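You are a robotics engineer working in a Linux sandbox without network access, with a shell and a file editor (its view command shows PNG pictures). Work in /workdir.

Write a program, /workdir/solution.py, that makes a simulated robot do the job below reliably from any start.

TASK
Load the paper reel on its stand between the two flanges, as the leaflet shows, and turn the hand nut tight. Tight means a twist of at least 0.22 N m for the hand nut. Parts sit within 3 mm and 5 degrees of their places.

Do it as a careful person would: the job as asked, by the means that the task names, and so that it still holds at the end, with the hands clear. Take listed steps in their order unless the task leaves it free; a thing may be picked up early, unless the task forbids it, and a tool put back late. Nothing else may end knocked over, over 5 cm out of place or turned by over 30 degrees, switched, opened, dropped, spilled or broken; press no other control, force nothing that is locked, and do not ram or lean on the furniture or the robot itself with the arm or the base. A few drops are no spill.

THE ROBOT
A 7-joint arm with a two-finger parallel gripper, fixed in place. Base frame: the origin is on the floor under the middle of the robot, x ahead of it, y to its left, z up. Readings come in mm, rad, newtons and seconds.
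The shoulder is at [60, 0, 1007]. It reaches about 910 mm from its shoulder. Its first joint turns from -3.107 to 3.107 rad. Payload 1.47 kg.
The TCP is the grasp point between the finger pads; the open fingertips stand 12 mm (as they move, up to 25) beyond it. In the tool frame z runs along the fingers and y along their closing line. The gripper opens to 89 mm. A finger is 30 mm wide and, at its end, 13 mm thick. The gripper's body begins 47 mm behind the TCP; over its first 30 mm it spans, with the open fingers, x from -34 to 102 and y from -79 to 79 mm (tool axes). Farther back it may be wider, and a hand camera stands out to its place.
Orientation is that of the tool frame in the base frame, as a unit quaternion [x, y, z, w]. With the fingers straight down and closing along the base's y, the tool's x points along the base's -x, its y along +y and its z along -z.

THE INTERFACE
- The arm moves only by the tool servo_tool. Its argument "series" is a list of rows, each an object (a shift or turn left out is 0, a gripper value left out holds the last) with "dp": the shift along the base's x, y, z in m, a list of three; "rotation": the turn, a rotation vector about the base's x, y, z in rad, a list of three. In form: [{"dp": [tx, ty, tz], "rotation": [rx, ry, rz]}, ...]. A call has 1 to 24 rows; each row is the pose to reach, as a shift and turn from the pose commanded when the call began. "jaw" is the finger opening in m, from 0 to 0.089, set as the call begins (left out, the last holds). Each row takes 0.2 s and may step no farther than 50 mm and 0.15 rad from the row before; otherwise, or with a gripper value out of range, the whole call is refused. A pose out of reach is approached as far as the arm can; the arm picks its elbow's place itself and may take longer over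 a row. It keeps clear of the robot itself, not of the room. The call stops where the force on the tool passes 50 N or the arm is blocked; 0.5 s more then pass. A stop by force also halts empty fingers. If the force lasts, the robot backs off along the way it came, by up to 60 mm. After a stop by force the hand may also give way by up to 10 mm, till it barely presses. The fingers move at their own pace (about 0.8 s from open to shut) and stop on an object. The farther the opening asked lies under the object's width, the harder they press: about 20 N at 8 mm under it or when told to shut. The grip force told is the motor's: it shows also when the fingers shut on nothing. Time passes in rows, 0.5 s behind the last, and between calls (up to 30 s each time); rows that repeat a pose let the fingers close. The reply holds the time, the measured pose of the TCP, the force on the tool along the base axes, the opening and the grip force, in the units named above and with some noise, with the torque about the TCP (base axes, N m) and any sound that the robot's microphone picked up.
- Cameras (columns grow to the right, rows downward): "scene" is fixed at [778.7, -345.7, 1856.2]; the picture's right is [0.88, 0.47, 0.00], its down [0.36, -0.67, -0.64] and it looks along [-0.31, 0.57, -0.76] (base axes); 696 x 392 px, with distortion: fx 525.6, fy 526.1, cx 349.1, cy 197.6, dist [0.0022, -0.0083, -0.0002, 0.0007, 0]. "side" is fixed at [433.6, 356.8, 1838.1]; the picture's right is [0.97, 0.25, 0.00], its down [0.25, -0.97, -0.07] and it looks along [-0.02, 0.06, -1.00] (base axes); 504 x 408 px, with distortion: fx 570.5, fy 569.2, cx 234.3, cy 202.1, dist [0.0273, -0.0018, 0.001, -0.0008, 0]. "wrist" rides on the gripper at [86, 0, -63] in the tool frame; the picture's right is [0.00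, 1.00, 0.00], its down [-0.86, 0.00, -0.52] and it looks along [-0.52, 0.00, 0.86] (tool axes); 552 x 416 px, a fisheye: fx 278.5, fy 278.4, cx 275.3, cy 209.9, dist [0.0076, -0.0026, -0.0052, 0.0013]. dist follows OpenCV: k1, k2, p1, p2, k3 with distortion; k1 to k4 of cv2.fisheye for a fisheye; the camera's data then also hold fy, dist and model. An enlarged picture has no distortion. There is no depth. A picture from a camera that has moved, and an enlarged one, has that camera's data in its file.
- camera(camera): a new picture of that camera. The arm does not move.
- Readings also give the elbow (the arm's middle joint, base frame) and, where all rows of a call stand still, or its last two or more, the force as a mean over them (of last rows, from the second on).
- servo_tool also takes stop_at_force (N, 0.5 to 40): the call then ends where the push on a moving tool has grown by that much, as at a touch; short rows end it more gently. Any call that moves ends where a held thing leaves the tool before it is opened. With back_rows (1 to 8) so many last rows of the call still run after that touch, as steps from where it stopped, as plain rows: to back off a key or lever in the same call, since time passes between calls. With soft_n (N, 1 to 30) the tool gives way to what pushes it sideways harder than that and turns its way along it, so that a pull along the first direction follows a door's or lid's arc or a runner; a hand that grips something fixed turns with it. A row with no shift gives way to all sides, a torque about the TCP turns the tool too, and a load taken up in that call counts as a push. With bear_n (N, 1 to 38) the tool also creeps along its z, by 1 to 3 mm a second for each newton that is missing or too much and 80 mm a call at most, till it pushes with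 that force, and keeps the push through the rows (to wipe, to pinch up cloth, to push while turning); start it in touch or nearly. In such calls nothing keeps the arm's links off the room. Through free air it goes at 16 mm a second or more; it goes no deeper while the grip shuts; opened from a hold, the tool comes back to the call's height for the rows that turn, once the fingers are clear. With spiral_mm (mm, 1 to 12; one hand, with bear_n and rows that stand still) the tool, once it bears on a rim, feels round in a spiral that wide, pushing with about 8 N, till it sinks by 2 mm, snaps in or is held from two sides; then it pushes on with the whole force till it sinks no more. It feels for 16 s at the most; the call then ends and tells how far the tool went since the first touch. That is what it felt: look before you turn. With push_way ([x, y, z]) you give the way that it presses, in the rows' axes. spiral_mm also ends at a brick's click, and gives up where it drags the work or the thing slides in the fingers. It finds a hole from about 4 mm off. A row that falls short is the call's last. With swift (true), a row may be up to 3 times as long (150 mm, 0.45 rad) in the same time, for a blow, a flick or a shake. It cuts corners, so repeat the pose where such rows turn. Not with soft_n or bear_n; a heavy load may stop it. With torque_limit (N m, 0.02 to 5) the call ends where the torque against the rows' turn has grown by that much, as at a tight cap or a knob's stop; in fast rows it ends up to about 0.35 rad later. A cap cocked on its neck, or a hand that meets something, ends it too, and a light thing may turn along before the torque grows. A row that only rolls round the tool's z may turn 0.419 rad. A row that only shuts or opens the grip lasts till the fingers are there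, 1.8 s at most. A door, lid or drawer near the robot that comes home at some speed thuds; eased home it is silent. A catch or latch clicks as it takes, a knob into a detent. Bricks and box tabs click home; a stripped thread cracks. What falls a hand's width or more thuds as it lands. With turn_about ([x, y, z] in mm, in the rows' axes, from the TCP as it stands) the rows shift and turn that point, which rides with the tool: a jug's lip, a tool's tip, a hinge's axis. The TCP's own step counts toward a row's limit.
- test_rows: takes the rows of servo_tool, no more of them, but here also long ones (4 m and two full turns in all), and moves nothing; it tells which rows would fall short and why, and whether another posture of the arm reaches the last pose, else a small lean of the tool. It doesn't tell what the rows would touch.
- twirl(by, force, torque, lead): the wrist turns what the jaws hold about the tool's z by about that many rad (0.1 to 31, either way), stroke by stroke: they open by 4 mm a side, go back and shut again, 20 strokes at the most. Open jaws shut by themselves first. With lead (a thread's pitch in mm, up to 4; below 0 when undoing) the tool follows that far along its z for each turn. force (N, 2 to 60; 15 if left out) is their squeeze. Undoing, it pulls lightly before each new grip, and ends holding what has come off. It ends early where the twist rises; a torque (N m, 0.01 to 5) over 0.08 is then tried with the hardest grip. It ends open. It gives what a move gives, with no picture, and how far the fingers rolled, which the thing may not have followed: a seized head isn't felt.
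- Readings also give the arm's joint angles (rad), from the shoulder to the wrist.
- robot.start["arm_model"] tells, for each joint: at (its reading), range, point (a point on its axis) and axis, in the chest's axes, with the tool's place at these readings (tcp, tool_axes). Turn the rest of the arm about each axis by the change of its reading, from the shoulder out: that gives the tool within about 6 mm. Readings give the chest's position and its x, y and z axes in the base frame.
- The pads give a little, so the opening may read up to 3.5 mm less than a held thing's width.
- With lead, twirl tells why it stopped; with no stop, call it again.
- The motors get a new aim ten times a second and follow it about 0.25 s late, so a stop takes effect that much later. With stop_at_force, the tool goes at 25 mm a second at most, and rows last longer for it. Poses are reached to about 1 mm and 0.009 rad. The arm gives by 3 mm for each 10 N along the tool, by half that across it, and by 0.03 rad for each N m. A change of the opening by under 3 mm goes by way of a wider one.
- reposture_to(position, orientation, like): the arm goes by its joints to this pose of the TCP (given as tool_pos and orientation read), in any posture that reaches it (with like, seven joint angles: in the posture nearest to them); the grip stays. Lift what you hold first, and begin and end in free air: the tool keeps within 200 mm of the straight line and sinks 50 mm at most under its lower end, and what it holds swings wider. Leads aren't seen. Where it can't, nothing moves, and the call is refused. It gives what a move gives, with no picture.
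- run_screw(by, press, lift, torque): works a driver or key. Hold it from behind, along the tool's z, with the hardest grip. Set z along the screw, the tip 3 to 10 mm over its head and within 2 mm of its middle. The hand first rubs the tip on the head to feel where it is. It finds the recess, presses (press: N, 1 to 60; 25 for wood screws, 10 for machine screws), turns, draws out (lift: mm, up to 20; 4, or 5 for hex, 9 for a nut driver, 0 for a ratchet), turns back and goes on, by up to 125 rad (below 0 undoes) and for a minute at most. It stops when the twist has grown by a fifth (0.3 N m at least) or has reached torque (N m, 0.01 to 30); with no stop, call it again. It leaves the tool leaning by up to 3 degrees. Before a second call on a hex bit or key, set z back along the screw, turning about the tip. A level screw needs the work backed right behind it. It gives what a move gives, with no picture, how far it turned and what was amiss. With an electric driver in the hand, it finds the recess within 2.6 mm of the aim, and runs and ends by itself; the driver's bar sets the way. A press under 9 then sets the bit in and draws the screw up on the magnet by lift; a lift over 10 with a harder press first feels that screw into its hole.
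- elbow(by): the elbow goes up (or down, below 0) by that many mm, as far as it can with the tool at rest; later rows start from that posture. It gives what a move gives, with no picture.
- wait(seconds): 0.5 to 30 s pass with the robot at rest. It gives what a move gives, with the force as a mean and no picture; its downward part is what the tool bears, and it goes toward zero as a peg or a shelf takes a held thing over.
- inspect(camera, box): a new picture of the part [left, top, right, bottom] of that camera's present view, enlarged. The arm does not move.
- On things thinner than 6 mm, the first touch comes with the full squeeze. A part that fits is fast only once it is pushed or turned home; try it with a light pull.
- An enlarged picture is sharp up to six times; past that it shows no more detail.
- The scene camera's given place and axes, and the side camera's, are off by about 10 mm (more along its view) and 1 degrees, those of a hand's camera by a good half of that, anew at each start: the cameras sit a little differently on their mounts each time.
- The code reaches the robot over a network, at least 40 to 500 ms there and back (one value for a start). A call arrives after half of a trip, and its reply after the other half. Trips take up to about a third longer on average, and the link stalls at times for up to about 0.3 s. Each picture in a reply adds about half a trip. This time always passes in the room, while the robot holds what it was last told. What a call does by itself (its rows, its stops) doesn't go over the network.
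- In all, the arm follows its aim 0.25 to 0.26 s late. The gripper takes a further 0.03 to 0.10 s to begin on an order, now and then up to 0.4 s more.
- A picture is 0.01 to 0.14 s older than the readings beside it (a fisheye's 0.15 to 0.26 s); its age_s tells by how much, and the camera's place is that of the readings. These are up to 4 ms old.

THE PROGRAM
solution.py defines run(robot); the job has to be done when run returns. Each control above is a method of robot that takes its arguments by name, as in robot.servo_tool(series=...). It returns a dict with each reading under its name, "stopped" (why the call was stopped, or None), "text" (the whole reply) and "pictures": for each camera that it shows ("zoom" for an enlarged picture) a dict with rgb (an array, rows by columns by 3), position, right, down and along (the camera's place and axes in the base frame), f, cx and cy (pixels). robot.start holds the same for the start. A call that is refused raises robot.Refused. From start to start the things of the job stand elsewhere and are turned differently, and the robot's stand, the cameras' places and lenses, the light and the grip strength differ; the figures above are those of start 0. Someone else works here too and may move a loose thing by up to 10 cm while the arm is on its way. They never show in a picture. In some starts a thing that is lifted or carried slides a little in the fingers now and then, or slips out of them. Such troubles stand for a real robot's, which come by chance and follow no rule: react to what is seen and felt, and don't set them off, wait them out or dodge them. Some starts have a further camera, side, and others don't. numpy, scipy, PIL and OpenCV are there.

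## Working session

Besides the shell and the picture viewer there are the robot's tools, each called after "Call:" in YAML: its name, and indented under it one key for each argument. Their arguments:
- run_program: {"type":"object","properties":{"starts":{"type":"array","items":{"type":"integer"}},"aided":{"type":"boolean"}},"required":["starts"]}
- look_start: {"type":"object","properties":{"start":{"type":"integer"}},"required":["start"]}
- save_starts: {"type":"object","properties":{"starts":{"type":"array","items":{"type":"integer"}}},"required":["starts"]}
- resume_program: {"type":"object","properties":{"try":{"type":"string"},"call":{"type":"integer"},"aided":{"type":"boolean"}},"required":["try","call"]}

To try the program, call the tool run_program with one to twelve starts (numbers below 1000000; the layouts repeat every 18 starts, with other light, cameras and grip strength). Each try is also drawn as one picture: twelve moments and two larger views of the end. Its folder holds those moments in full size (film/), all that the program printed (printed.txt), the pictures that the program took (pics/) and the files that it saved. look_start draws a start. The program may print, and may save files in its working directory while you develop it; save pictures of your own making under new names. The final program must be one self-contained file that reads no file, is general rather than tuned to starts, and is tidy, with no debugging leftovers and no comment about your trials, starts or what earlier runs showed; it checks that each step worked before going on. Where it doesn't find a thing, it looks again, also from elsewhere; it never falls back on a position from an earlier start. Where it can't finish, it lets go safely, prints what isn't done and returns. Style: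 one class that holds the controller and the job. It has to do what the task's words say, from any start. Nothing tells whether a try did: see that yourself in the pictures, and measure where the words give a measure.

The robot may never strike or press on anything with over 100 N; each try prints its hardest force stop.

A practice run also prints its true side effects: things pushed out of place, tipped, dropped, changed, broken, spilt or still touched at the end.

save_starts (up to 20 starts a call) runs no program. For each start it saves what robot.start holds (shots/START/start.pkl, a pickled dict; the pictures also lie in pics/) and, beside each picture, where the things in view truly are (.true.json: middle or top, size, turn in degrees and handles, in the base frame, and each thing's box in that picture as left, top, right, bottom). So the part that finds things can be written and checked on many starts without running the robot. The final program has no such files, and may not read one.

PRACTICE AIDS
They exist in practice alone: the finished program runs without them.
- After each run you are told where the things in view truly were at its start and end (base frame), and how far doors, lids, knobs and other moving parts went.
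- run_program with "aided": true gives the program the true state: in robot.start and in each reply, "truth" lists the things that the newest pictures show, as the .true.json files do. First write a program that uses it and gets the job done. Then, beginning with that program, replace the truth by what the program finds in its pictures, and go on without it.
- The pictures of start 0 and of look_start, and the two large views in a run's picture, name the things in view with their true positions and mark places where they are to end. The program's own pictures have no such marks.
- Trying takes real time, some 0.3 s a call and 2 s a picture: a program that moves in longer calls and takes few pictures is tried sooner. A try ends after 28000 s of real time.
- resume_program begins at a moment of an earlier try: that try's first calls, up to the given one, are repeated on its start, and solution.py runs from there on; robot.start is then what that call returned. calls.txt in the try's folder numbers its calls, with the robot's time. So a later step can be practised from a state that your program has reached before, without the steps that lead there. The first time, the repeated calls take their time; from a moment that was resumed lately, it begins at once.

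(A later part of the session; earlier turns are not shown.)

View /tmp/m1.png

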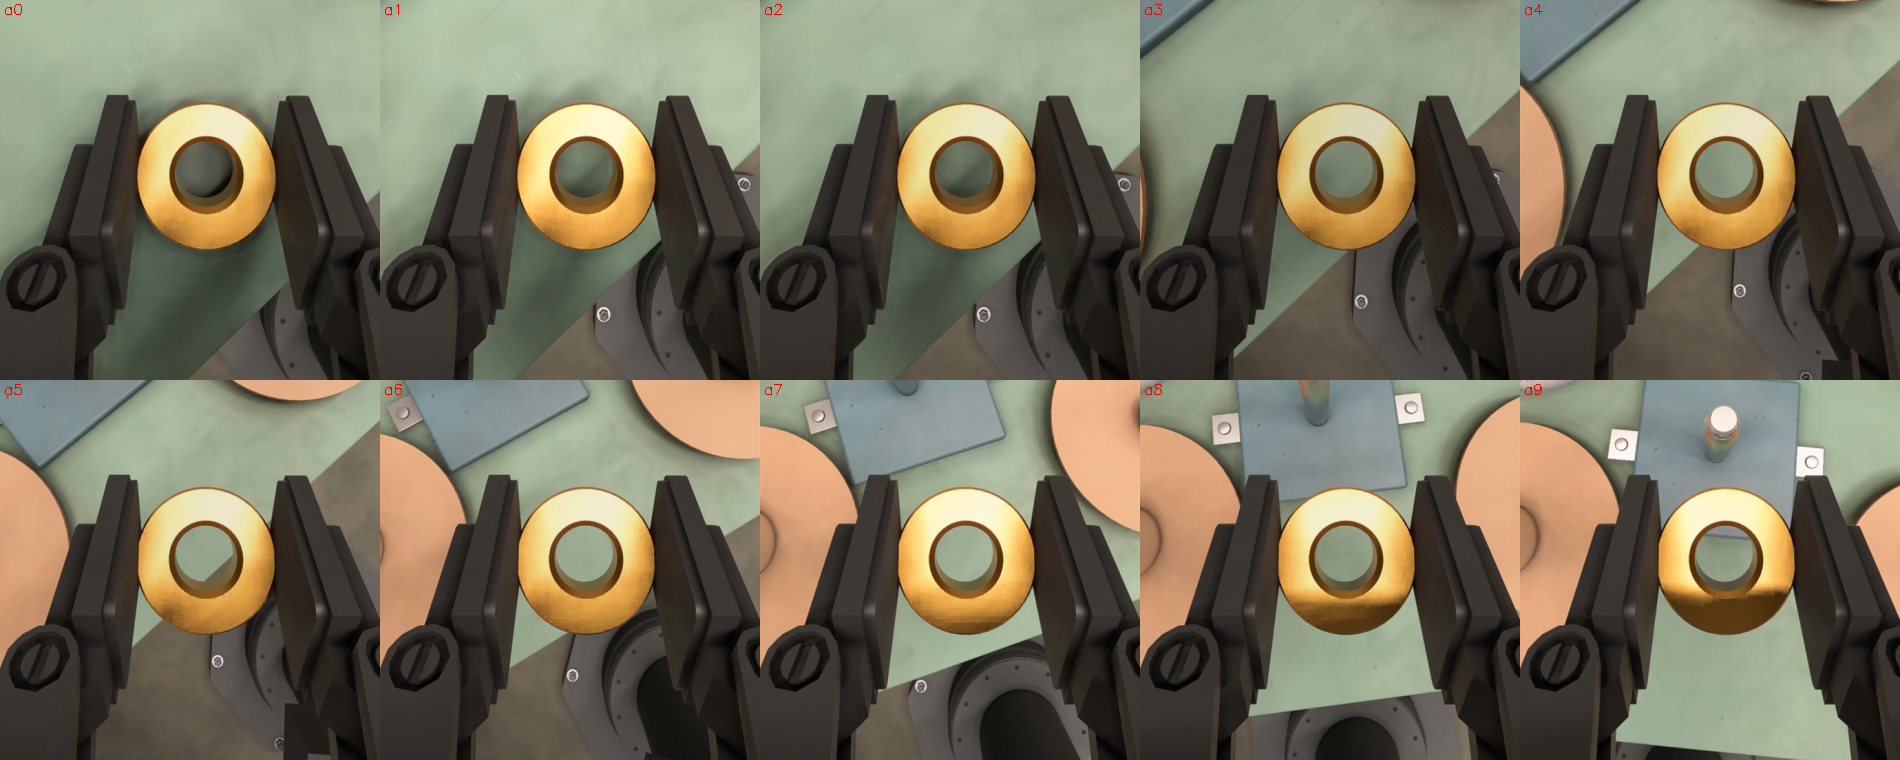

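```bash
cd /workdir; ls; ls runs | tail -20; wc -l dev/sol.py; sed -n 1,420p dev/sol.py
```

```text
dev
pics
runs
shots
solution.py
start0
012_start110
012_start111
012_start112
012_start113
012_start114
012_start115
012_start116
013_start117
013_start118
013_start119
013_start120
013_start121
013_start122
013_start123
013_start124
013_start125
013_start22
013_start31
014_start14
015_start14
862 dev/sol.py
"""Loads the paper reel on its stand between the two flanges and turns the hand nut tight.

The leaflet's order, from the bottom up: bush, flange (cone up), reel, flange (cone down),
brake collar, hand nut. Lengths are in mm, angles in rad, places in the base frame.
"""
from types import SimpleNamespace as Record

import cv2
import numpy as np
from scipy.optimize import least_squares
from scipy.spatial.transform import Rotation

UP = np.array([0.0, 0.0, 1.0])
CAMERA = np.array([86.0, 0.0, -63.0])  # nominal place of the wrist camera in the tool frame
CELL = 3.0                             # size of a cell of the bench map
PLATE, SPINDLE = 12.0, 156.5           # top of the stand's plate and spindle over the bench
TIGHT = 0.35                           # N m for the hand nut; the job asks for 0.22
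TILTS = (0.0, 0.2, 0.35, 0.5, 0.62, 0.73)

# Colours are (middle, spread) of log red/green, log blue/green and log brightness,
# each relative to the bench.
GREEN = ((0.0, 0.0, -0.1), (0.09, 0.09, 0.7))
BLUE = ((-0.03, 0.19, -0.17), (0.1, 0.1, 0.4))
TAN = ((0.39, -0.11, 0.1), (0.17, 0.13, 0.45))
BRONZE = ((0.4, -0.55, -0.25), (0.22, 0.3, 0.6))
GLINT = ((0.2, -0.25, 0.35), (0.2, 0.25, 0.4))
WHITE = ((0.17, 0.17, 0.5), (0.13, 0.13, 0.35))
RED = ((1.0, 0.04, -0.35), (0.5, 0.25, 0.6))
BLACK = ((0.15, 0.12, -0.85), (0.16, 0.16, 0.55))

# face: inner and outer radius of the coloured ring; edges: circles as (radius, depth under the
# top), a hole's radius below 0; solids: cylinders as (radius, height); seat: height of the foot
# over the bench when loaded; width, level, side: what the pads hold, how high over the foot and
# how far from the axis; tilts: the hand's tilts that can thread the part, the best one first.
PARTS = (
    dict(name="bush", colours=(BRONZE, GLINT), face=(11, 17), radius=19, height=14, seat=12,
         edges=((18.5, 0), (-10, 0)), solids=((19, 14),), width=38, level=3, side=0,
         tilts=(0.73,)),
    dict(name="lower flange", colours=(TAN,), face=(35, 78), radius=82, height=42, seat=26,
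         edges=((82, 22), (20.6, 0), (-10, 0)), solids=((82, 20), (26, 42)), width=50, level=20,
         side=0, tilts=(0.73,)),
    dict(name="reel", colours=(WHITE,), face=(33, 60), radius=64, height=60, seat=46,
         edges=((64, 0), (-28.9, 0)), solids=((64, 60),), width=43, level=40, side=42.5,
         tilts=(0.35, 0.5, 0.2, 0.0)),
    dict(name="upper flange", colours=(TAN,), face=(35, 78), radius=82, height=42, seat=84,
         edges=((82, 16), (20.1, 0), (-10, 0)), solids=((82, 26), (20, 42)), width=40, level=28.5,
         side=0, tilts=(0.5, 0.35, 0.62, 0.2, 0.73, 0.0)),
    dict(name="brake collar", colours=(RED,), face=(11, 19), radius=21, height=16, seat=126,
         edges=((20.5, 0), (-10, 0)), solids=((21, 16),), width=42, level=3, side=0,
         tilts=(0.62, 0.5, 0.73, 0.35, 0.2)),
    dict(name="hand nut", colours=(BLACK,), face=(7, 17), radius=23, height=24, seat=142,
         edges=((15.5, 0), (-6.6, 0)), solids=((23, 24),), width=44, level=6, side=0,
         tilts=(0.62, 0.5, 0.73, 0.35)),
)
STAND = Record(colours=(BLUE,), face=(15, 70), radius=85)
TIP = Record(edges=((5.0, 0),), radius=5)
RIM = Record(edges=((82.0, 0),), radius=82)


class ReelLoader:
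    """The controller and the job. A step that fails raises RuntimeError and is tried anew."""

    def __init__(self, robot):
        self.robot = robot
        self.reading = robot.start
        self.shoulder = np.array(robot.start["chest position"]) + robot.start["arm_model"]["point"][0]
        self.bench = 740.0
        self.spindle = None
        self.parts = [Record(**part, top=None, loaded=False) for part in PARTS]
        self.bush, self.lower, self.reel, self.upper, self.collar, self.nut = self.parts
        self.held = None
        self.lens = robot.start["pictures"]["wrist"]
        self.lens_turn = self.turn.inv() * self.picture_turn(self.lens)
        self.lens_shift = self.lens["position"] - self.place - self.turn.apply(CAMERA)
        self.mount = np.zeros(6)
        self.set_map(self.shoulder, 950)

    # ------------------------------------------------------------------ moving

    @property
    def place(self):
        return np.array(self.reading["tool_pos"], float)

    @property
    def turn(self):
        return Rotation.from_quat(self.reading["orientation"])

    @property
    def opening(self):
        return self.reading["gripper_width"]

    def heading(self, point):
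        return np.arctan2(*(point - self.shoulder)[1::-1])

    def attitude(self, point, twist=0.0, tilt=0.0):
        """Fingers down with the camera on the far side, then tilted outward and twisted."""
        return Rotation.from_euler("ZY", [self.heading(point) + np.pi + twist, np.pi + tilt])

    def twist(self, point, turn):
        closing = turn.apply([0, 1, 0])
        return (np.arctan2(closing[1], closing[0]) - self.heading(point) + 1.5 * np.pi) % (2 * np.pi) - np.pi

    def servo(self, rows, **options):
        self.reading = self.robot.servo_tool(series=rows, **options)
        stopped = self.reading["stopped"]
        if stopped and "left the tool" in stopped:
            name = self.held.part.name if self.held else "part"
            self.held = None
            raise RuntimeError(f"the {name} slipped out of the fingers")
        return stopped

    def move(self, place, turn=None, pace=30.0):
        """Goes through free air in a straight line, starting and ending gently."""
        shift = place - self.place
        spin = np.zeros(3) if turn is None else (turn * self.turn.inv()).as_rotvec()
        count = int(max(np.linalg.norm(shift), 335 * np.linalg.norm(spin)) / pace) + 1
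        if count > 23:
            self.move(self.place + shift / 2, Rotation.from_rotvec(spin / 2) * self.turn, pace)
            return self.move(place, turn, pace)
        shares = [*(1 - np.cos(np.linspace(0, np.pi, count + 1)[1:])) / 2, 1]
        stopped = self.servo([dict(dp=list(shift * s / 1000), rotation=list(spin * s)) for s in shares])
        if stopped or np.linalg.norm(place - self.place) > 8:
            raise RuntimeError(f"the arm did not get there ({stopped or 'out of reach'})")

    def settle(self, place, turn=None, pace=30.0):
        """Moves, then trims what is left."""
        self.move(place, turn, pace)
        for _ in range(3):
            if np.linalg.norm(place - self.place) < 0.45:
                break
            self.move(place)

    def feel(self, place, force, pace=5.0):
        """Goes slowly toward a place; tells whether it touched something on the way."""
        shift = place - self.place
        count = min(24, int(np.linalg.norm(shift) / pace) + 1)
        rows = [dict(dp=list(shift * row / count / 1000)) for row in range(1, count + 1)]
        return bool(self.servo(rows, stop_at_force=force))

    def jaw(self, opening, shift=(0, 0, 0), rows=4):
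        self.servo([dict(dp=list(np.array(shift) / 1000))] * rows, jaw=min(opening, 89) / 1000)

    def travel(self, place, turn):
        """Goes up, across above the spindle's tip, and down."""
        pace = 20.0 if self.held else 30.0
        under = self.place[2] - self.held_top()[2] + self.held.part.height if self.held else 30
        level = self.bench + SPINDLE + 18 + max(under, 30)
        if self.place[2] < level - 3:
            self.move(np.r_[self.place[:2], level], pace=pace)
        over = np.r_[place[:2], max(place[2], level)]
        twist = self.twist(place, turn) - self.twist(self.place, self.turn)
        if abs(twist) > 2:
            middle = (self.place + over) / 2
            swing = twist / 2 + self.heading(middle) - self.heading(self.place)
            self.move(middle, Rotation.from_rotvec(swing * UP) * self.turn, pace)
        self.move(over, turn, pace)
        if place[2] < level:
            self.move(place, pace=pace)

    def aim(self, target, distance, twist=0.0, tilt=0.54):
        """Puts the wrist camera at a distance from a target, looking at it."""
        turn = self.attitude(target, twist, tilt)
        self.travel(target - distance * (turn * self.lens_turn).apply(UP) - turn.apply(CAMERA), turn)

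    def beside(self, point, outward, left):
        heading = self.heading(point)
        return point + Rotation.from_rotvec(heading * UP).apply([outward, left, 0])

    # ------------------------------------------------------------------ pictures

    @staticmethod
    def picture_turn(picture):
        return Rotation.from_matrix(np.column_stack([picture["right"], picture["down"], picture["along"]]))

    def view(self, picture, on_wrist=True):
        view = Record(rgb=picture["rgb"], fisheye=picture.get("model") == "fisheye",
                      dist=picture.get("dist"), middle=np.array([picture["cx"], picture["cy"]]),
                      focal=np.array([picture["f"], picture.get("fy", picture["f"])]),
                      told_place=np.array(picture["position"]) - on_wrist * self.lens_shift,
                      told_turn=self.picture_turn(picture))
        return self.mounted(view, on_wrist * self.mount)

    @staticmethod
    def mounted(view, mount):
        """Corrects a view for how the camera really sits on its mount."""
        view.place = view.told_place + view.told_turn.apply(mount[:3])
        view.axes = (view.told_turn * Rotation.from_rotvec(mount[3:])).as_matrix()
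        return view

    def look(self, camera="wrist"):
        return self.view(self.robot.camera(camera=camera)["pictures"][camera], camera == "wrist")

    def zoom(self, point, radius):
        """An enlarged wrist picture of what lies within a radius of a point."""
        whole = self.view(self.lens)
        whole.told_place, whole.told_turn = self.place + self.turn.apply(CAMERA), self.turn * self.lens_turn
        pixels = self.project(self.mounted(whole, self.mount), self.rings(Record(edges=((radius, 0),)), point))
        size = np.array(whole.rgb.shape[1::-1])
        first = np.clip(pixels.min(0), 0, size - 40)
        box = np.r_[first, np.clip(pixels.max(0), first + 40, size)]
        return self.view(self.robot.inspect(camera="wrist", box=[int(edge) for edge in box])["pictures"]["zoom"])

    @staticmethod
    def project(view, points):
        ray = (points - view.place) @ view.axes
        side, depth = ray[..., :2], ray[..., 2:]
        if view.fisheye:
            off = np.linalg.norm(side, axis=-1, keepdims=True) + 1e-9
            angle = np.minimum(np.arctan2(off, depth), 1.4)
            flat = side / off * angle * np.polyval([*view.dist[::-1], 1], angle ** 2)
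        else:
            flat = side / np.maximum(depth, 1.0)
        return view.middle + view.focal * flat

    @staticmethod
    def sample(image, pixels):
        pixels = pixels.astype(np.float32)
        return cv2.remap(image, pixels[..., 0], pixels[..., 1], cv2.INTER_LINEAR,
                         borderMode=cv2.BORDER_REPLICATE)

    # ------------------------------------------------------------------ finding things by colour

    def set_map(self, middle, half):
        steps = np.arange(-half, half, CELL)
        self.grid = middle[:2] + np.dstack(np.meshgrid(steps, steps))
        away = np.linalg.norm(self.grid - self.shoulder[:2], axis=-1)
        self.workspace = (away > 250) & (away < 1000)

    def on_map(self, layer, points):
        cells = np.clip(np.rint((points[..., :2] - self.grid[0, 0]) / CELL).astype(int), 0, len(layer) - 1)
        return layer[cells[..., 1], cells[..., 0]]

    def chart(self, view, height):
        """A picture laid out on a level plane, in colours relative to the bench's."""
        pixels = self.project(view, np.dstack([self.grid, np.full(self.workspace.shape, height)]))
        seen = ((pixels > 0) & (pixels < np.array(view.rgb.shape[1::-1]) - 1)).all(-1) & self.workspace
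        plane = self.sample(cv2.GaussianBlur(view.rgb, (0, 0), 0.6), pixels)
        red, green, blue = cv2.split(np.log(plane.astype(np.float32) + 8))
        tints = np.dstack([red - green, blue - green, (red + green + blue) / 3])
        bench = seen & (np.abs(2 * green - red - blue - 0.38) < 0.22) & (np.abs(red - blue) < 0.4) & (green > 4)
        if bench.sum() < 500:
            return np.full_like(tints, 9)
        usual = np.median(tints[bench], 0)
        for _ in range(2):
            bench = seen & (np.abs(tints - usual) < [0.05, 0.05, 0.5]).all(-1)
            usual = np.median(tints[bench], 0) if bench.any() else usual
        return np.where(seen[..., None], tints - usual, np.float32(9))

    @staticmethod
    def likeness(tints, *colours):
        return np.max([np.exp(-0.25 * (((tints - middle) / spread) ** 2).sum(-1) ** 2)
                       for middle, spread in np.float32(colours)], 0)

    @staticmethod
    def band(layer, inner, outer):
        """The mean of a layer over a ring round each cell."""
        half = int(outer / CELL) + 1
        away = CELL * np.hypot(*np.mgrid[-half:half + 1, -half:half + 1])
        kernel = ((away >= inner) & (away <= outer)).astype(np.float32)
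        return cv2.filter2D(layer, -1, kernel / kernel.sum(), borderType=cv2.BORDER_CONSTANT)

    def spot(self, view, thing, height):
        """Places where a ring of the thing's size and colour lies on the bench, the best first."""
        tints = self.chart(view, height)
        like = self.likeness(tints, *thing.colours)
        score = self.band(like, *thing.face) - 1.5 * self.band(like, thing.radius + 6, thing.radius + 15)
        ground = self.likeness(tints, GREEN, BLUE)
        score *= np.minimum(1, 3 * self.band(ground, thing.radius + 5, thing.radius + 20))
        places = []
        while len(places) < 3 and score.max() > 0.38:
            place = self.grid[np.unravel_index(score.argmax(), score.shape)]
            places.append(np.r_[place, height])
            score[np.linalg.norm(self.grid - place, axis=-1) < 1.5 * thing.radius] = 0
        return places

    # ------------------------------------------------------------------ measuring things by their edges

    @staticmethod
    def rings(thing, top, lean=(0, 0)):
        angle = np.linspace(0, 2 * np.pi, 72, endpoint=False)
        points = [np.column_stack([abs(radius) * np.cos(angle), radius * np.sin(angle), np.full(72, -depth)])
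                  for radius, depth in thing.edges]
        return top + Rotation.from_rotvec([*lean, 0]).apply(np.vstack(points))

    def outline(self, view, thing, top, lean=(0, 0)):
        """The thing's edges in a picture, and the directions that lead off its upper faces."""
        pixels = self.project(view, self.rings(thing, top, lean)).reshape(len(thing.edges), -1, 2)
        along = (np.roll(pixels, -1, 1) - np.roll(pixels, 1, 1)).reshape(-1, 2)
        return pixels.reshape(-1, 2), along[:, ::-1] * [-1, 1] / np.linalg.norm(along, axis=1, keepdims=True)

    def search(self, view, logs, thing, guess, reach, rise):
        """The place near a guess where most of the thing's edges lie along edges of the picture."""
        scale = view.focal[0] / np.linalg.norm(guess - view.place)
        step = max(reach / 18, 1.5 / scale)
        blur = max(1.0, 0.55 * step * scale)
        down, right = np.gradient(cv2.GaussianBlur(logs, (0, 0), blur), axis=(0, 1))
        grain = np.dstack([(right ** 2 - down ** 2).sum(-1), 2 * (right * down).sum(-1)])
        grain /= np.linalg.norm(grain, axis=-1, keepdims=True) + (0.05 / blur) ** 2
        steps = np.arange(-reach, reach + step / 2, step)
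        shifts = np.stack(np.meshgrid(steps, steps, 0.0), -1).reshape(-1, 3)
        sight = (view.place - guess) / (view.place - guess)[2]
        finds = []
        for lift in np.linspace(-rise, rise, 1 + 2 * int(np.ceil(rise / 3))):
            middle = guess + lift * sight
            across = self.outline(view, thing, middle)[1]
            wanted = np.column_stack([across[:, 0] ** 2 - across[:, 1] ** 2, 2 * across.prod(1)])
            pixels = self.project(view, self.rings(thing, middle) + shifts[:, None])
            score = (self.sample(grain, pixels) * wanted).sum(-1).mean(-1)
            finds.append((score.max(), middle + shifts[score.argmax()]))
        return max(finds, key=lambda find: find[0])[1], blur

    def fit(self, view, thing, guess, reach, rise=0.0, leaning=False):
        """Fits the thing's circular edges within reach (sideways) and rise (in height) of a guess.

        Gives the middle of its top, its lean, and the share of its edges that were found there.
        """
        logs = np.log(view.rgb.astype(np.float32) + 12)
        top, blur = self.search(view, logs, thing, guess, reach, rise)
        logs = cv2.GaussianBlur(logs, (0, 0), 0.9)
        pose, expected = np.r_[top, 0, 0], np.r_[guess, 0, 0]
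        stiffness = np.r_[0, 0, 0.05 if rise else 100, [1 if leaning else 1e4] * 2]
        for window in (2 * blur + 3, blur + 3, 3, 2):
            pixels, across = self.outline(view, thing, pose[:3], pose[3:])
            offsets = np.arange(-window - 0.75, window + 0.8, 0.25)
            profile = self.sample(logs, pixels[:, None] + offsets[:, None] * across[:, None])
            slope = np.linalg.norm(profile[:, 6:] - profile[:, :-6], axis=-1)
            inner = slope[:, 1:-1]
            peaks = (inner >= slope[:, :-2]) & (inner > slope[:, 2:])
            peaks &= inner > np.maximum(0.05, 0.35 * slope.max(1, keepdims=True))
            found, edges = peaks.any(1), pixels + offsets[4:-4][peaks.argmax(1), None] * across

            def gaps(trial):
                return ((self.project(view, self.rings(thing, trial[:3], trial[3:])) - edges) * across).sum(1)

            def misfit(trial):
                gap = gaps(trial) * found * 4 / window
                return np.r_[np.sign(gap) * np.sqrt(np.log1p(gap ** 2)), (trial - expected) * stiffness]

            pose = least_squares(misfit, pose, x_scale=[1, 1, 1, 0.02, 0.02], max_nfev=12).x
        return Record(top=pose[:3], lean=pose[3:], share=np.mean(found & (np.abs(gaps(pose)) < 1)))

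    def measure(self, thing, guess, reach, rise=0.0, leaning=False, share=0.55):
        """Fits the thing in a new enlarged picture; None if it is not there."""
        found = self.fit(self.zoom(guess, thing.radius + reach + 4), thing, guess, reach, rise, leaning)
        print("   measure", getattr(thing, "name", ""), (found.top - guess).round(2), found.lean.round(3), round(found.share, 2))  # DEBUG
        return found if found.share >= share else None

    # ------------------------------------------------------------------ getting to know the bench

    def overhead(self, middle):
        """Yields wrist pictures from above a place, then from other places round it."""
        for outward, left in ((0, 0), (-60, -140), (-60, 140), (110, -100), (110, 100)):
            self.aim(self.beside(np.r_[middle[:2], self.bench], outward, left), 440)
            yield self.look()

    def glances(self):
        """Yields the room camera's picture, then wrist pictures from all round the robot's front."""
        yield self.look("scene")
        ahead = self.heading(self.place)
        for swing in (0, 0.6, 1.2, 0.6, 0, -0.6, -1.2):
            bearing = np.array([np.cos(ahead + swing), np.sin(ahead + swing), 0])
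            self.aim(np.r_[self.shoulder[:2], self.bench] + 520 * bearing, 500)
            yield self.look()

    def find_stand(self):
        """Finds the stand roughly: it is near the flanges, which show best from afar."""
        for view in self.glances():
            flanges = self.spot(view, self.lower, self.bench + 23)[:2]
            if not flanges:
                continue
            middle = np.mean(flanges, 0)
            for close in self.overhead(middle):
                for plate in self.spot(close, STAND, self.bench + PLATE):
                    if np.linalg.norm(plate - middle) < 350:
                        return plate
        raise RuntimeError("the stand was not found")

    def find_rims(self, plate):
        for view in self.overhead(plate):
            rims = [self.measure(RIM, place, 22, 15) for place in self.spot(view, self.lower, self.bench + 23)]
            rims = [rim.top for rim in rims if rim]
            if len(rims) == 2:
                return rims
        raise RuntimeError("the two flanges were not found")

    def calibrate(self, plate):
        """Works out how the wrist camera sits from views of both flanges; returns the wide views."""
        rims, sights, views = self.find_rims(plate), [], []
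        for index, twist, tilt, distance in ((0, 0.9, 0.15, 310), (0, -0.7, 0.8, 300), (0, 0.0, 0.45, 400),
                                             (1, 0.7, 0.8, 300), (1, -0.9, 0.15, 310), (1, 0.0, 0.45, 400)):
            self.aim(rims[index], distance, twist, tilt)
            views.append(self.look())
            for which in (index, 1 - index) if distance > 350 else (index,):
                view = self.zoom(rims[which], 108)
                rim = self.fit(view, RIM, rims[which], 22, 15)
                if rim.share > 0.7:
                    sights.append((which, view, (rim.top - view.place) @ view.axes))
                elif which == index:
                    raise RuntimeError("a flange is no longer where it was seen")

        def misfit(trial):
            return np.ravel([self.mounted(view, trial[:6]).place + view.axes @ ray - trial[6:].reshape(2, 3)[which]
                             for which, view, ray in sights])

        best = least_squares(misfit, np.r_[self.mount, rims[0], rims[1]], loss="soft_l1", f_scale=0.3,
                             x_scale=np.repeat([1, 0.01, 1, 1], 3))
        low, high = sorted(best.x[6:].reshape(2, 3), key=lambda rim: rim[2])
        print("calib", len(sights), best.x[:3].round(2), np.degrees(best.x[3:6]).round(2), low.round(1), high.round(1), best.fun.std().round(2), np.abs(best.fun).max().round(2))  # DEBUG
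        if np.abs(best.fun).max() > 1.5:
            raise RuntimeError("the views of the flanges do not agree")
        if abs(high[2] - low[2] - 6) > 2.5:
            raise RuntimeError("the flanges do not lie one cone up, one cone down")
        self.mount = best.x[:6]
        self.bench = (low[2] + high[2]) / 2 - 23
        return [self.mounted(view, self.mount) for view in views]

    def find_spindle(self, plate):
        """Measures the spindle's tip from straight above."""
        tip = np.r_[plate[:2], self.bench + SPINDLE]
        for reach in (24, 8, 8, 8):
```

```bash
cd /workdir; sed -n 420,900p dev/sol.py; cat dev/base.py
```

```text
        for reach in (24, 8, 8, 8):
            self.aim(tip, 150)
            found = self.measure(TIP, tip, reach, share=0.75)
            if found and np.linalg.norm(found.top - tip) < 3:
                return found.top
            tip = found.top if found else tip
        raise RuntimeError("the spindle's tip was not found")

    def map_bench(self, views):
        """Maps the free bench. Unknown things count as rising from their foot as the leaflet does."""
        green = np.any([self.likeness(self.chart(view, self.bench), GREEN) > 0.5 for view in views], 0)
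        offset = self.grid - self.spindle[:2]
        away = np.linalg.norm(offset, axis=-1)
        blue = self.likeness(self.chart(views[-1], self.bench + PLATE), BLUE) * ((away > 64) & (away < 86))
        corner = np.angle((blue * np.exp(4j * np.arctan2(offset[..., 1], offset[..., 0]))).sum()) / 4
        sides = [Rotation.from_rotvec((corner + angle) * UP).as_matrix()[:2, :2] for angle in (np.pi / 4, -np.pi / 4)]
        self.plate_axes = min(sides, key=lambda axes: green[(np.abs(np.abs(offset @ axes) - [72, 0]) < 8).all(-1)].mean())
        free = green | (away < 100)
        for part in self.parts:
            free |= np.linalg.norm(self.grid - part.top[:2], axis=-1) < part.radius + 6 + 0.3 * part.height
        behind = np.any([self.on_map(green, self.shoulder[:2] + share * (self.grid - self.shoulder[:2]))
                         for share in np.arange(0.5, 1, 0.03)], 0)
        inside = CELL * cv2.distanceTransform((~free).astype(np.uint8), cv2.DIST_L2, 5)
        self.clutter = np.where(behind & (inside > 5), np.minimum(1.7 * inside, 275), 0)
        free |= cv2.morphologyEx(free.astype(np.uint8), cv2.MORPH_CLOSE, np.ones((3, 3))) > 0
        self.room = CELL * cv2.distanceTransform(free.astype(np.uint8), cv2.DIST_L2, 5)
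        cv2.imwrite("map.png", np.dstack([np.clip(self.clutter, 0, 255), np.clip(self.room * 4, 0, 255), green * 120]).astype(np.uint8)[::-1])  # DEBUG
        print("plate", np.degrees(np.arctan2(*self.plate_axes[::-1, 0])).round(1), self.spindle.round(1), round(self.bench, 1))  # DEBUG

    def survey(self):
        """Finds all parts that are not loaded yet; returns the views that it took."""
        missing, views = [part for part in self.parts if not part.loaded], []
        for view in self.overhead(self.spindle):
            views.append(view)
            missing = [part for part in missing if not self.find(view, part)]
            if not missing:
                return views
        raise RuntimeError("not found on the bench: " + ", ".join(part.name for part in missing))

    def find(self, view, part):
        """Looks for a part in a wide view. A place that is new is checked in an enlarged picture."""
        top = self.bench + part.height
        places = self.spot(view, part, top - part.edges[0][1])
        if part.top is not None and any(np.linalg.norm((place - part.top)[:2]) < 9 for place in places):
            return True
        for place in places:
            guess = np.r_[place[:2], top]
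            if np.linalg.norm((guess - self.spindle)[:2]) < 40:
                continue
            found = self.measure(part, guess, 12)
            if found and (part.radius < 80 or self.is_right_way_up(part, found.top)):
                part.top = found.top
                return True
        return False

    def is_right_way_up(self, flange, top):
        """The two flanges differ in how high their discs lie."""
        disc = top - flange.edges[0][1] * UP
        rim = self.measure(RIM, disc, 8, 9, share=0.5)
        return rim is not None and abs(rim.top[2] - disc[2]) < 3

    def explore(self):
        """Turns the wrist to the middle of its range, then gets to know camera, stand and parts."""
        self.move(self.place, Rotation.from_rotvec(self.reading["joint angles"][6] * UP) * self.turn)
        self.jaw(89, rows=1)
        self.set_map(self.shoulder, 950)
        plate = self.find_stand()
        self.set_map(plate, 540)
        views = self.calibrate(plate)
        self.aim(plate, 330)
        plate = (self.spot(self.look(), STAND, self.bench + PLATE) or [plate])[0]
        self.spindle = self.find_spindle(plate)
        self.map_bench(views + self.survey()[::-1])

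    # ------------------------------------------------------------------ planning a grip

    @staticmethod
    def fingertip(opening):
        """How far the fingertips stand beyond the TCP."""
        return np.sqrt(55 ** 2 - (opening / 2 - 9) ** 2) - 30

    def hand(self, opening):
        """Points on the hand's surface, in the tool frame."""
        half, tip = opening / 2, self.fingertip(opening)
        boxes = (((-15, 15), (half - 3, half + 14), (tip - 45, tip + 2)),   # finger
                 ((-15, 15), (half - 8, half + 32), (-47, tip - 45)),       # its links
                 ((-15, 15), (0, 79), (-77, -47)),                          # knuckle
                 ((-24, 24), (0, 47), (-60, -47)),                          # palm
                 ((-34, 34), (0, 47), (-140, -60)),                         # body
                 ((-59, -35), (0, 25), (-120, -81)),                        # cable box
                 ((72, 107), (0, 25), (-120, -67)),                         # camera
                 ((34, 72), (0, 12), (-135, -105)),                         # its bracket
                 ((-50, 50), (0, 50), (-290, -140)))                        # wrist
        points = []
        for box in boxes:
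            steps = [np.linspace(low, high, int(np.clip((high - low) / 6, 3, 9))) for low, high in box]
            lattice = np.stack(np.meshgrid(*steps), -1).reshape(-1, 3)
            points.append(lattice[(lattice[..., None] == np.array(box)).any((1, 2))])
        points = np.vstack(points)
        return np.vstack([points, points * [1, -1, 1]])

    def wrist(self, place, turn):
        """Where the wrist joint is, about, with the tool in a pose."""
        axis = turn.apply(UP)
        back = np.r_[(self.shoulder - place)[:2], 0]
        back -= axis * (back @ axis)
        return place - 247 * axis + 76 * back / np.linalg.norm(back)

    def cylinders(self, without, loaded):
        """The spindle and the parts as rows of x, y, radius, top; 'loaded' ones are on the spindle."""
        rows = [(*self.spindle[:2], 8, self.spindle[2])]
        rows += [(*(self.spindle[:2] + side * self.plate_axes[:, 0]), 16, self.bench + 16) for side in (-72, 72)]
        for index, part in enumerate(self.parts):
            if part is not without:
                middle, foot = (self.spindle, part.seat) if index < loaded else (part.top, 0)
                rows += [(*middle[:2], radius, self.bench + foot + height) for radius, height in part.solids]
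        return np.array(rows)

    def clearance(self, points, cylinders):
        """How far some points keep from the cylinders, the stand's plate and the clutter."""
        over = points[:, 2] - self.bench
        aside = np.linalg.norm(points[:, None, :2] - cylinders[:, :2], axis=-1) - cylinders[:, 2]
        plate = np.abs((points[:, :2] - self.spindle[:2]) @ self.plate_axes).max(1) - 61
        clutter = self.on_map(self.clutter, points)
        return min(np.maximum(aside, points[:, 2:] - cylinders[:, 3]).min(),
                   np.maximum(plate, over - PLATE).min(),
                   np.where(clutter > 0, (over - clutter) / 2, 99).min())

    def pose_cost(self, place, turn, hand, cylinders):
        """Grows as a pose comes near things or the limits of the arm; infinite if it cannot be taken."""
        wrist = self.wrist(place, turn)
        high = wrist + (self.spindle[2] + 90 - place[2]) * UP
        spans = np.linalg.norm(np.array([wrist, high]) - self.shoulder, axis=1)
        if spans.max() > 636 or spans.min() < 170:
            return np.inf
        joint = wrist + 70 * self.rings(Record(edges=((1, 0.3), (0.6, 0.85), (0.2, 1))), np.zeros(3))[::3]
        clearance = self.clearance(np.vstack([place + turn.apply(hand), joint]), cylinders)
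        if clearance < 3:
            return np.inf
        return max(0, 14 - clearance) / 6 + max(0, spans.max() - 610) / 30 + max(0, 260 - spans.min()) / 60

    def grip_place(self, part, top, grip):
        """The TCP's place for a grip. A tilted hand holds with the lowest corner of its pads."""
        closing = grip.turn.apply([0, 1, 0])
        corner = top + (part.level - part.height) * UP + grip.side * closing
        corner -= 15 * (1 - grip.tilt / 0.8) * np.cross(UP, closing)
        return corner - grip.turn.apply([-15, 0, self.fingertip(part.width)])

    def plan_grip(self, part, top, tilts, loaded, shunned=()):
        """The best way to hold a part whose top is at a place; None if there is none."""
        hand, cylinders = self.hand(part.width + 14), self.cylinders(part, loaded)
        grips = [Record(tilt=tilt, twist=twist, side=side, cost=0.4 * rank + 0.6 * twist ** 2)
                 for rank, tilt in enumerate(tilts) for twist in np.arange(-1.8, 1.9, 0.2)
                 for side in {part.side, -part.side}
                 if all(abs(twist - other) > 0.3 for other in shunned)]
        best, least = None, np.inf
        for grip in sorted(grips, key=lambda grip: grip.cost):
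            if grip.cost >= least:
                break
            grip.turn = self.attitude(top, grip.twist, grip.tilt)
            cost = grip.cost + self.pose_cost(self.grip_place(part, top, grip), grip.turn, hand, cylinders)
            if cost < least:
                best, least = grip, cost
        return best

    def plan_release(self, top, twists):
        """The best pose in which the held part's top is at a place; None if there is none."""
        part = self.held.part
        cylinders = self.cylinders(part, self.count_loaded())
        if np.allclose(top[:2], self.spindle[:2]):
            cylinders = cylinders[1:]
        hand, poses = self.hand(part.width + 12), []
        for twist in twists:
            swing = twist + self.heading(top) - self.heading(self.place) - self.twist(self.place, self.turn)
            turn = Rotation.from_rotvec(swing * UP) * self.turn
            place = top - turn.apply(self.held.offset)
            poses.append((0.6 * twist ** 2 + self.pose_cost(place, turn, hand, cylinders), place, turn))
        cost, place, turn = min(poses, key=lambda pose: pose[0])
        return (place, turn) if np.isfinite(cost) else None

    def count_loaded(self):
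        return sum(part.loaded for part in self.parts)

    def free_places(self, part):
        """Places on the open bench where a part is clear of the stand, the nearest first."""
        places = self.grid[::9, ::9].reshape(-1, 2)
        good = self.on_map(self.room, places) > min(part.radius, 50) + 25
        good &= np.linalg.norm(places - self.spindle[:2], axis=1) > 82 + max(part.radius + 15, 70)
        for other in self.parts:
            if other is not part and not other.loaded:
                good &= np.linalg.norm(places - other.top[:2], axis=1) > part.radius + other.radius + 30
        places = places[good]
        order = np.argsort(np.linalg.norm(places - part.top[:2], axis=1))
        return [np.r_[place, self.bench + part.height] for place in places[order[:120]]]

    def is_handy(self, part, top):
        """Whether a part at a place is out of the flange's way and can be gripped when its turn comes."""
        if part is self.reel and np.linalg.norm((top - self.spindle)[:2]) < 82 + part.radius + 6:
            return False
        return self.plan_grip(part, top, part.tilts, self.parts.index(part)) is not None

    # ------------------------------------------------------------------ handling the parts

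    def held_top(self):
        return self.place + self.turn.apply(self.held.offset)

    def pick(self, part, tilts):
        """Takes a part off the bench."""
        shunned = []
        for _ in range(4):
            grip = self.plan_grip(part, part.top, tilts, self.count_loaded(), shunned)
            if grip is None:
                break
            print("pick", part.name, part.top.round(1), "tilt", grip.tilt, "twist", round(grip.twist, 1), "side", grip.side)  # DEBUG
            lift = max(part.height - part.level + 35, 75 - part.level)
            self.jaw(part.width + 14, rows=1)
            self.travel(self.grip_place(part, part.top, grip) + lift * UP, grip.turn)
            before = part.top
            self.confirm(part, 14)
            if np.linalg.norm(part.top - before) > 4:
                continue
            if self.take(part, grip):
                return self.draw_clear(part)
            shunned.append(grip.twist)
            self.move(self.place + lift * UP)
            self.confirm(part, 14)
        raise RuntimeError(f"the {part.name} could not be gripped")

    def confirm(self, part, reach):
        found = self.measure(part, part.top, reach, share=0.45)
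        if not found:
            raise RuntimeError(f"the {part.name} is no longer where it was seen")
        part.top = found.top

    def take(self, part, grip):
        """Lowers the fingers round a part and shuts them; tells whether they hold it."""
        near = (part.height - part.level + 5) * UP
        if self.feel(self.grip_place(part, part.top, grip) + near, 5):
            return False
        self.confirm(part, 5)
        place = self.grip_place(part, part.top, grip)
        self.settle(place + near, grip.turn)
        if part is self.lower:
            if not self.grip_cone(grip):
                return False
        else:
            if self.feel(place, 5, pace=4) and self.place[2] > place[2] + 3:
                return False
            self.jaw(0, rows=6)
        print("   grip", self.opening, self.reading["gripper_force"], (self.place - place).round(1), self.reading["force"])  # DEBUG
        width = self.opening
        if abs(width - part.width) < 5.5:
            self.held = Record(part=part, offset=self.turn.inv().apply(part.top - self.place))
            self.move(self.place + 6 * UP, pace=2)
            print("   lifted", self.opening, self.reading["force"])  # DEBUG
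            if self.opening > width - (0.7 if part is self.lower else 4):
                return True
            self.held = None
            self.feel(self.place - 6 * UP, 4, pace=2)
        self.jaw(part.width + 14)
        return False

    def grip_cone(self, grip):
        """A cone holds only at its very foot, and best where it feels narrowest."""
        def grip_at(angle):
            trial = Record(tilt=grip.tilt, side=0, turn=Rotation.from_rotvec(angle * UP) * grip.turn)
            place = self.grip_place(self.lower, self.lower.top, trial)
            self.jaw(57, 3 * UP, rows=2)
            self.settle(place + 5 * UP, trial.turn)
            if not self.feel(place - 5 * UP, 2.5, pace=1.5) or self.place[2] > place[2] + 4:
                return np.inf
            self.jaw(0, rows=5)
            print("   cone", round(angle, 2), self.opening, (self.place - place).round(1))  # DEBUG
            return self.opening

        if self.feel(self.grip_place(self.lower, self.lower.top, grip) + 6 * UP, 4):
            return False
        angles = (-0.17, -0.06, 0.06, 0.17)
        widths = [grip_at(angle) for angle in angles]
        best = int(np.argmin(widths))
        return np.isfinite(widths[best] if best == len(angles) - 1 else grip_at(angles[best]))

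    def draw_clear(self, part):
        """Draws a part that lies under the loaded flange out sideways, then lifts it a little."""
        outward = np.r_[(self.held_top() - self.spindle)[:2], 0]
        short = 82 + part.radius + 6 - np.linalg.norm(outward)
        if self.lower.loaded and short > 0:
            if self.feel(self.place + short * outward / np.linalg.norm(outward), 6):
                raise RuntimeError(f"the {part.name} cannot be drawn clear of the stand")
        self.move(self.place + 25 * UP, pace=7)

    def check_hold(self):
        """Measures how the part sits in the fingers; returns its lean."""
        part = self.held.part
        found = self.measure(part, self.held_top(), 10, 9, leaning=part.radius > 50, share=0.4)
        if not found or self.opening < part.width - 12:
            raise RuntimeError(f"the {part.name} does not sit in the fingers as it should")
        self.held.offset = self.turn.inv().apply(found.top - self.place)
        return np.r_[found.lean, 0]

    def let_go(self, spread=12):
        """Opens the fingers and lifts them away. In the reel's core, the inner one stays in place."""
        part, outward = self.held.part, self.place - self.held_top()
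        closing = self.turn.apply([0, 1, 0])
        self.held = None
        if part is self.reel:
            self.jaw(self.opening + 7, 2.5 * np.sign(outward @ closing) * closing, rows=5)
        else:
            self.jaw(self.opening + spread, rows=5)
        print("   released", self.reading["force"])  # DEBUG
        self.move(self.place + 30 * UP, pace=8)

    def set_down(self, handy=True):
        """Puts the held part on the open bench, if so wanted at a place that is handy for later."""
        part = self.held.part
        for top in self.free_places(part):
            pose = self.plan_release(top, np.arange(-1.5, 1.6, 0.5))
            if pose and (not handy or self.is_handy(part, top)):
                print("set down", part.name, top.round(0))  # DEBUG
                self.travel(pose[0] + 70 * UP, pose[1])
                self.feel(pose[0] - 8 * UP, 3.5, pace=4)
                part.top = top
                return self.let_go()
        raise RuntimeError(f"there is no free place for the {part.name}")

    def make_room(self, part):
        """Shifts parts that would be out of the hand's reach or in the way when their turn comes."""
        for other in self.parts[self.parts.index(part):]:
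            if not self.is_handy(other, other.top):
                self.pick(other, (0.35, 0.2, 0.5, 0.0, 0.62, 0.73))
                self.set_down()

    def thread(self, part):
        """Lowers the held part over the spindle as far as it and the hand can go."""
        seat = np.r_[self.spindle[:2], self.bench + part.seat + part.height]
        pose = self.plan_release(seat + (14 if part is self.bush else 0) * UP, np.arange(-1.2, 1.3, 0.3))
        if pose is None:
            raise RuntimeError(f"the hand has no room to put the {part.name} on")
        over = self.spindle + (part.height + 14) * UP
        self.travel(pose[0] + (over - pose[0] - pose[1].apply(self.held.offset)), pose[1])
        for _ in range(3):
            lean = self.check_hold()
            turn = Rotation.from_rotvec(-lean if np.linalg.norm(lean) > 0.01 else 0 * UP) * self.turn
            aside = self.aside(part)
            self.settle(over + aside - turn.apply(self.held.offset), turn, pace=10)
            corner = self.turn.apply([-15, 0, self.fingertip(self.opening)])[2]
            goal = self.place + (seat[2] - 3 - self.held_top()[2]) * UP
            goal[2] = max(goal[2], self.spindle[2] - 126 - corner)
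            touched = self.feel(goal, 5)
            short = self.held_top()[2] - seat[2]
            print("   thread", part.name, "touched", touched, "short", round(short, 1), self.reading["force"], self.opening, (self.held_top() - seat).round(1))  # DEBUG
            if not touched or short < {"reel": 28, "hand nut": 12.5}.get(part.name, 4):
                return
            self.move(np.r_[self.place[:2], self.place[2] + over[2] - self.held_top()[2]], pace=10)
        raise RuntimeError(f"the {part.name} does not go down the spindle")

    def aside(self, part):
        """The reel goes on a little off centre, which leaves room for the finger in its core."""
        closing = self.turn.apply([0, 1, 0]) * [1, 1, 0]
        return 3.5 * np.sign((self.place - self.held_top()) @ closing) * closing * (part is self.reel)

    def is_seated(self, part):
        """Looks from the side, where a wrong height shows."""
        seat = np.r_[self.spindle[:2], self.bench + part.seat + part.height]
        for left in (1, -1):
            turn = self.attitude(seat, 0, 0.54)
            camera = np.r_[self.beside(seat, -15, 110 * left)[:2], max(self.spindle[2] + 150, seat[2] + 200)]
            self.jaw(89, rows=1)
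            self.travel(camera - turn.apply(CAMERA), turn)
            found = self.measure(part, seat, 3, 3, share=0.45)
            if found and np.linalg.norm(found.top - seat) < 3:
                return True
        return False

    def tighten(self):
        """Grips the nut on the spindle from straight above and runs it down until it is tight."""
        turn = self.attitude(self.spindle)
        start = self.held_top()[2] - self.nut.height
        self.let_go(spread=16)
        place = np.r_[self.spindle[:2], start + 8 + self.fingertip(self.nut.width)]
        self.jaw(62, rows=1)
        self.move(place + 35 * UP, turn)
        self.settle(place + 22 * UP, turn)
        if self.feel(place, 4):
            raise RuntimeError("the fingers do not get round the hand nut")
        self.settle(place)
        for _ in range(8):
            self.reading = self.robot.twirl(by=31, force=15, torque=TIGHT, lead=1.75)
            print("   twirl", self.reading["tool_pos"], self.reading["text"][:400])  # DEBUG
            if "torque asked" in self.reading["text"]:
                self.jaw(62, rows=2)
                return self.move(self.place + 45 * UP, pace=10)
        raise RuntimeError("the hand nut does not get tight")

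    # ------------------------------------------------------------------ the job

    def load(self, part):
        self.survey()
        self.make_room(part)
        self.pick(part, part.tilts)
        self.thread(part)
        if part is self.nut:
            self.tighten()
        else:
            self.let_go()
        if not self.is_seated(part):
            raise RuntimeError(f"the {part.name} is not on its seat")
        part.loaded = True

    def recover(self):
        """Puts down what the hand holds and lifts it clear."""
        if self.held:
            self.set_down(handy=False)
        self.move(np.r_[self.place[:2], max(self.place[2], self.bench + SPINDLE + 50)], pace=12)
        self.jaw(89)

    def attempt(self, step, *arguments):
        """Does a step, trying again after a mishap; tells whether it got done."""
        for _ in range(1):
            try:
                step(*arguments)
                return True
            except (RuntimeError, self.robot.Refused) as mishap:
                print(f"Mishap: {mishap}.")
                print(self.reading["text"])  # DEBUG
            try:
                self.recover()
            except (RuntimeError, self.robot.Refused) as mishap:
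                print(f"Mishap while clearing the hand: {mishap}.")
        return False

    def run(self):
        if self.attempt(self.explore):
            for part in self.parts:
                print("---", part.name, self.reading["t"], self.reading["joint angles"])  # DEBUG
                if not self.attempt(self.load, part):
                    break
        undone = [part.name for part in self.parts if not part.loaded]
        print("Not done: " + ", ".join(undone) + "." if undone else "The reel is loaded and the hand nut is tight.")


def run(robot):
    ReelLoader(robot).run()
import numpy as np, cv2, pickle, os, time
from scipy.spatial.transform import Rotation as Rot

def down(yaw, tilt=0.0):
    """tool rotation: fingers down, camera looks toward heading yaw"""
    return Rot.from_euler('z', yaw) * Rot.from_quat([0,1,0,0]) * Rot.from_euler('y', tilt)

class Dev:
    def __init__(s, robot):
        s.robot = robot; s.r = robot.start; s.log = []
        s.log.append(('start', s.r))
    @property
    def p(s): return np.array(s.r['tool_pos'], float)
    @property
    def R(s): return Rot.from_quat(s.r['orientation'])
    def go(s, p, R=None, step=40., hold=1, name='', **kw):
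        R = s.R if R is None else R
        dp = np.array(p, float) - s.p; rv = (R * s.R.inv()).as_rotvec()
        n = int(max(1, np.ceil(np.linalg.norm(dp)/step), np.ceil(np.linalg.norm(rv)/0.14)))
        if n + hold > 24:
            s.go(s.p + dp/2, Rot.from_rotvec(rv/2)*s.R, step, 0, **kw)
            return s.go(p, R, step, hold, name, **kw)
        rows = [dict(dp=list(dp*min(1,(i+1)/n)/1000), rotation=list(rv*min(1,(i+1)/n))) for i in range(n+hold)]
        s.r = s.robot.servo_tool(series=rows, **kw)
        s.log.append((name, s.r))
        print(name, 't', s.r['t'], 'pos', s.r['tool_pos'], 'err', np.round(s.p-p,1), np.round((s.R*R.inv()).as_rotvec(),4), 'F', s.r['force'], 'T', s.r['ft_torque'], 'w', s.r['gripper_width'], s.r['gripper_force'], s.r['stopped'], list(s.r.get('pictures',{})))
        return s.r
    def cam(s, name, cam='wrist'):
        r = s.robot.camera(camera=cam); s.log.append((name, r))
        cv2.imwrite(name+'.png', r['pictures'][cam]['rgb'][:,:,::-1]); return r
    def zoom(s, name, cam, box):
        r = s.robot.inspect(camera=cam, box=[int(b) for b in box]); s.log.append((name, r))
        cv2.imwrite(name+'.png', r['pictures']['zoom']['rgb'][:,:,::-1]); return r
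    def save(s):
        pickle.dump(s.log, open('log.pkl','wb'))

def project(c, P):
    d = np.atleast_2d(P) - c['position']
    x, y, z = d @ c['right'], d @ c['down'], d @ c['along']
    if c.get('model') == 'fisheye':
        r = np.hypot(x, y) + 1e-12; t = np.arctan2(r, z); k = c['dist']
        td = t*(1+k[0]*t**2+k[1]*t**4+k[2]*t**6+k[3]*t**8)
        return np.stack([c['cx']+c['f']*td*x/r, c['cy']+c['fy']*td*y/r], -1)
    return np.stack([c['cx']+c['f']*x/z, c['cy']+c.get('fy',c['f'])*y/z], -1)
def boxat(c, P, half):
    u = project(c, P)[0]; h, w = c['rgb'].shape[:2]
    return [max(0,u[0]-half*w/h), max(0,u[1]-half), min(w,u[0]+half*w/h), min(h,u[1]+half)]

def truth(d, name, tilt=None):
    for t in d.robot.start['truth']:
        if name in t['name'] and (tilt is None or t['tilt']==tilt): return np.array(t['centre']), np.radians(t['yaw'])
def show(d, name, key=''):
    r = d.cam(name); d.cam(name+'_s','scene')
    print('   truth', [(t['name'],t['centre'],t['tilt']) for t in d.log[-1][1]['truth'] if key in t['name']], )
def snd(d):
    for k,v in d.r.items():
        if k not in ('stopped','text','t','tool_pos','orientation','force','ft_torque','gripper_width','gripper_force','joint angles','elbow','chest position','chest axes','truth','pictures',"joints allow a turn about the tool's z of"): print('      *',k,v)
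```

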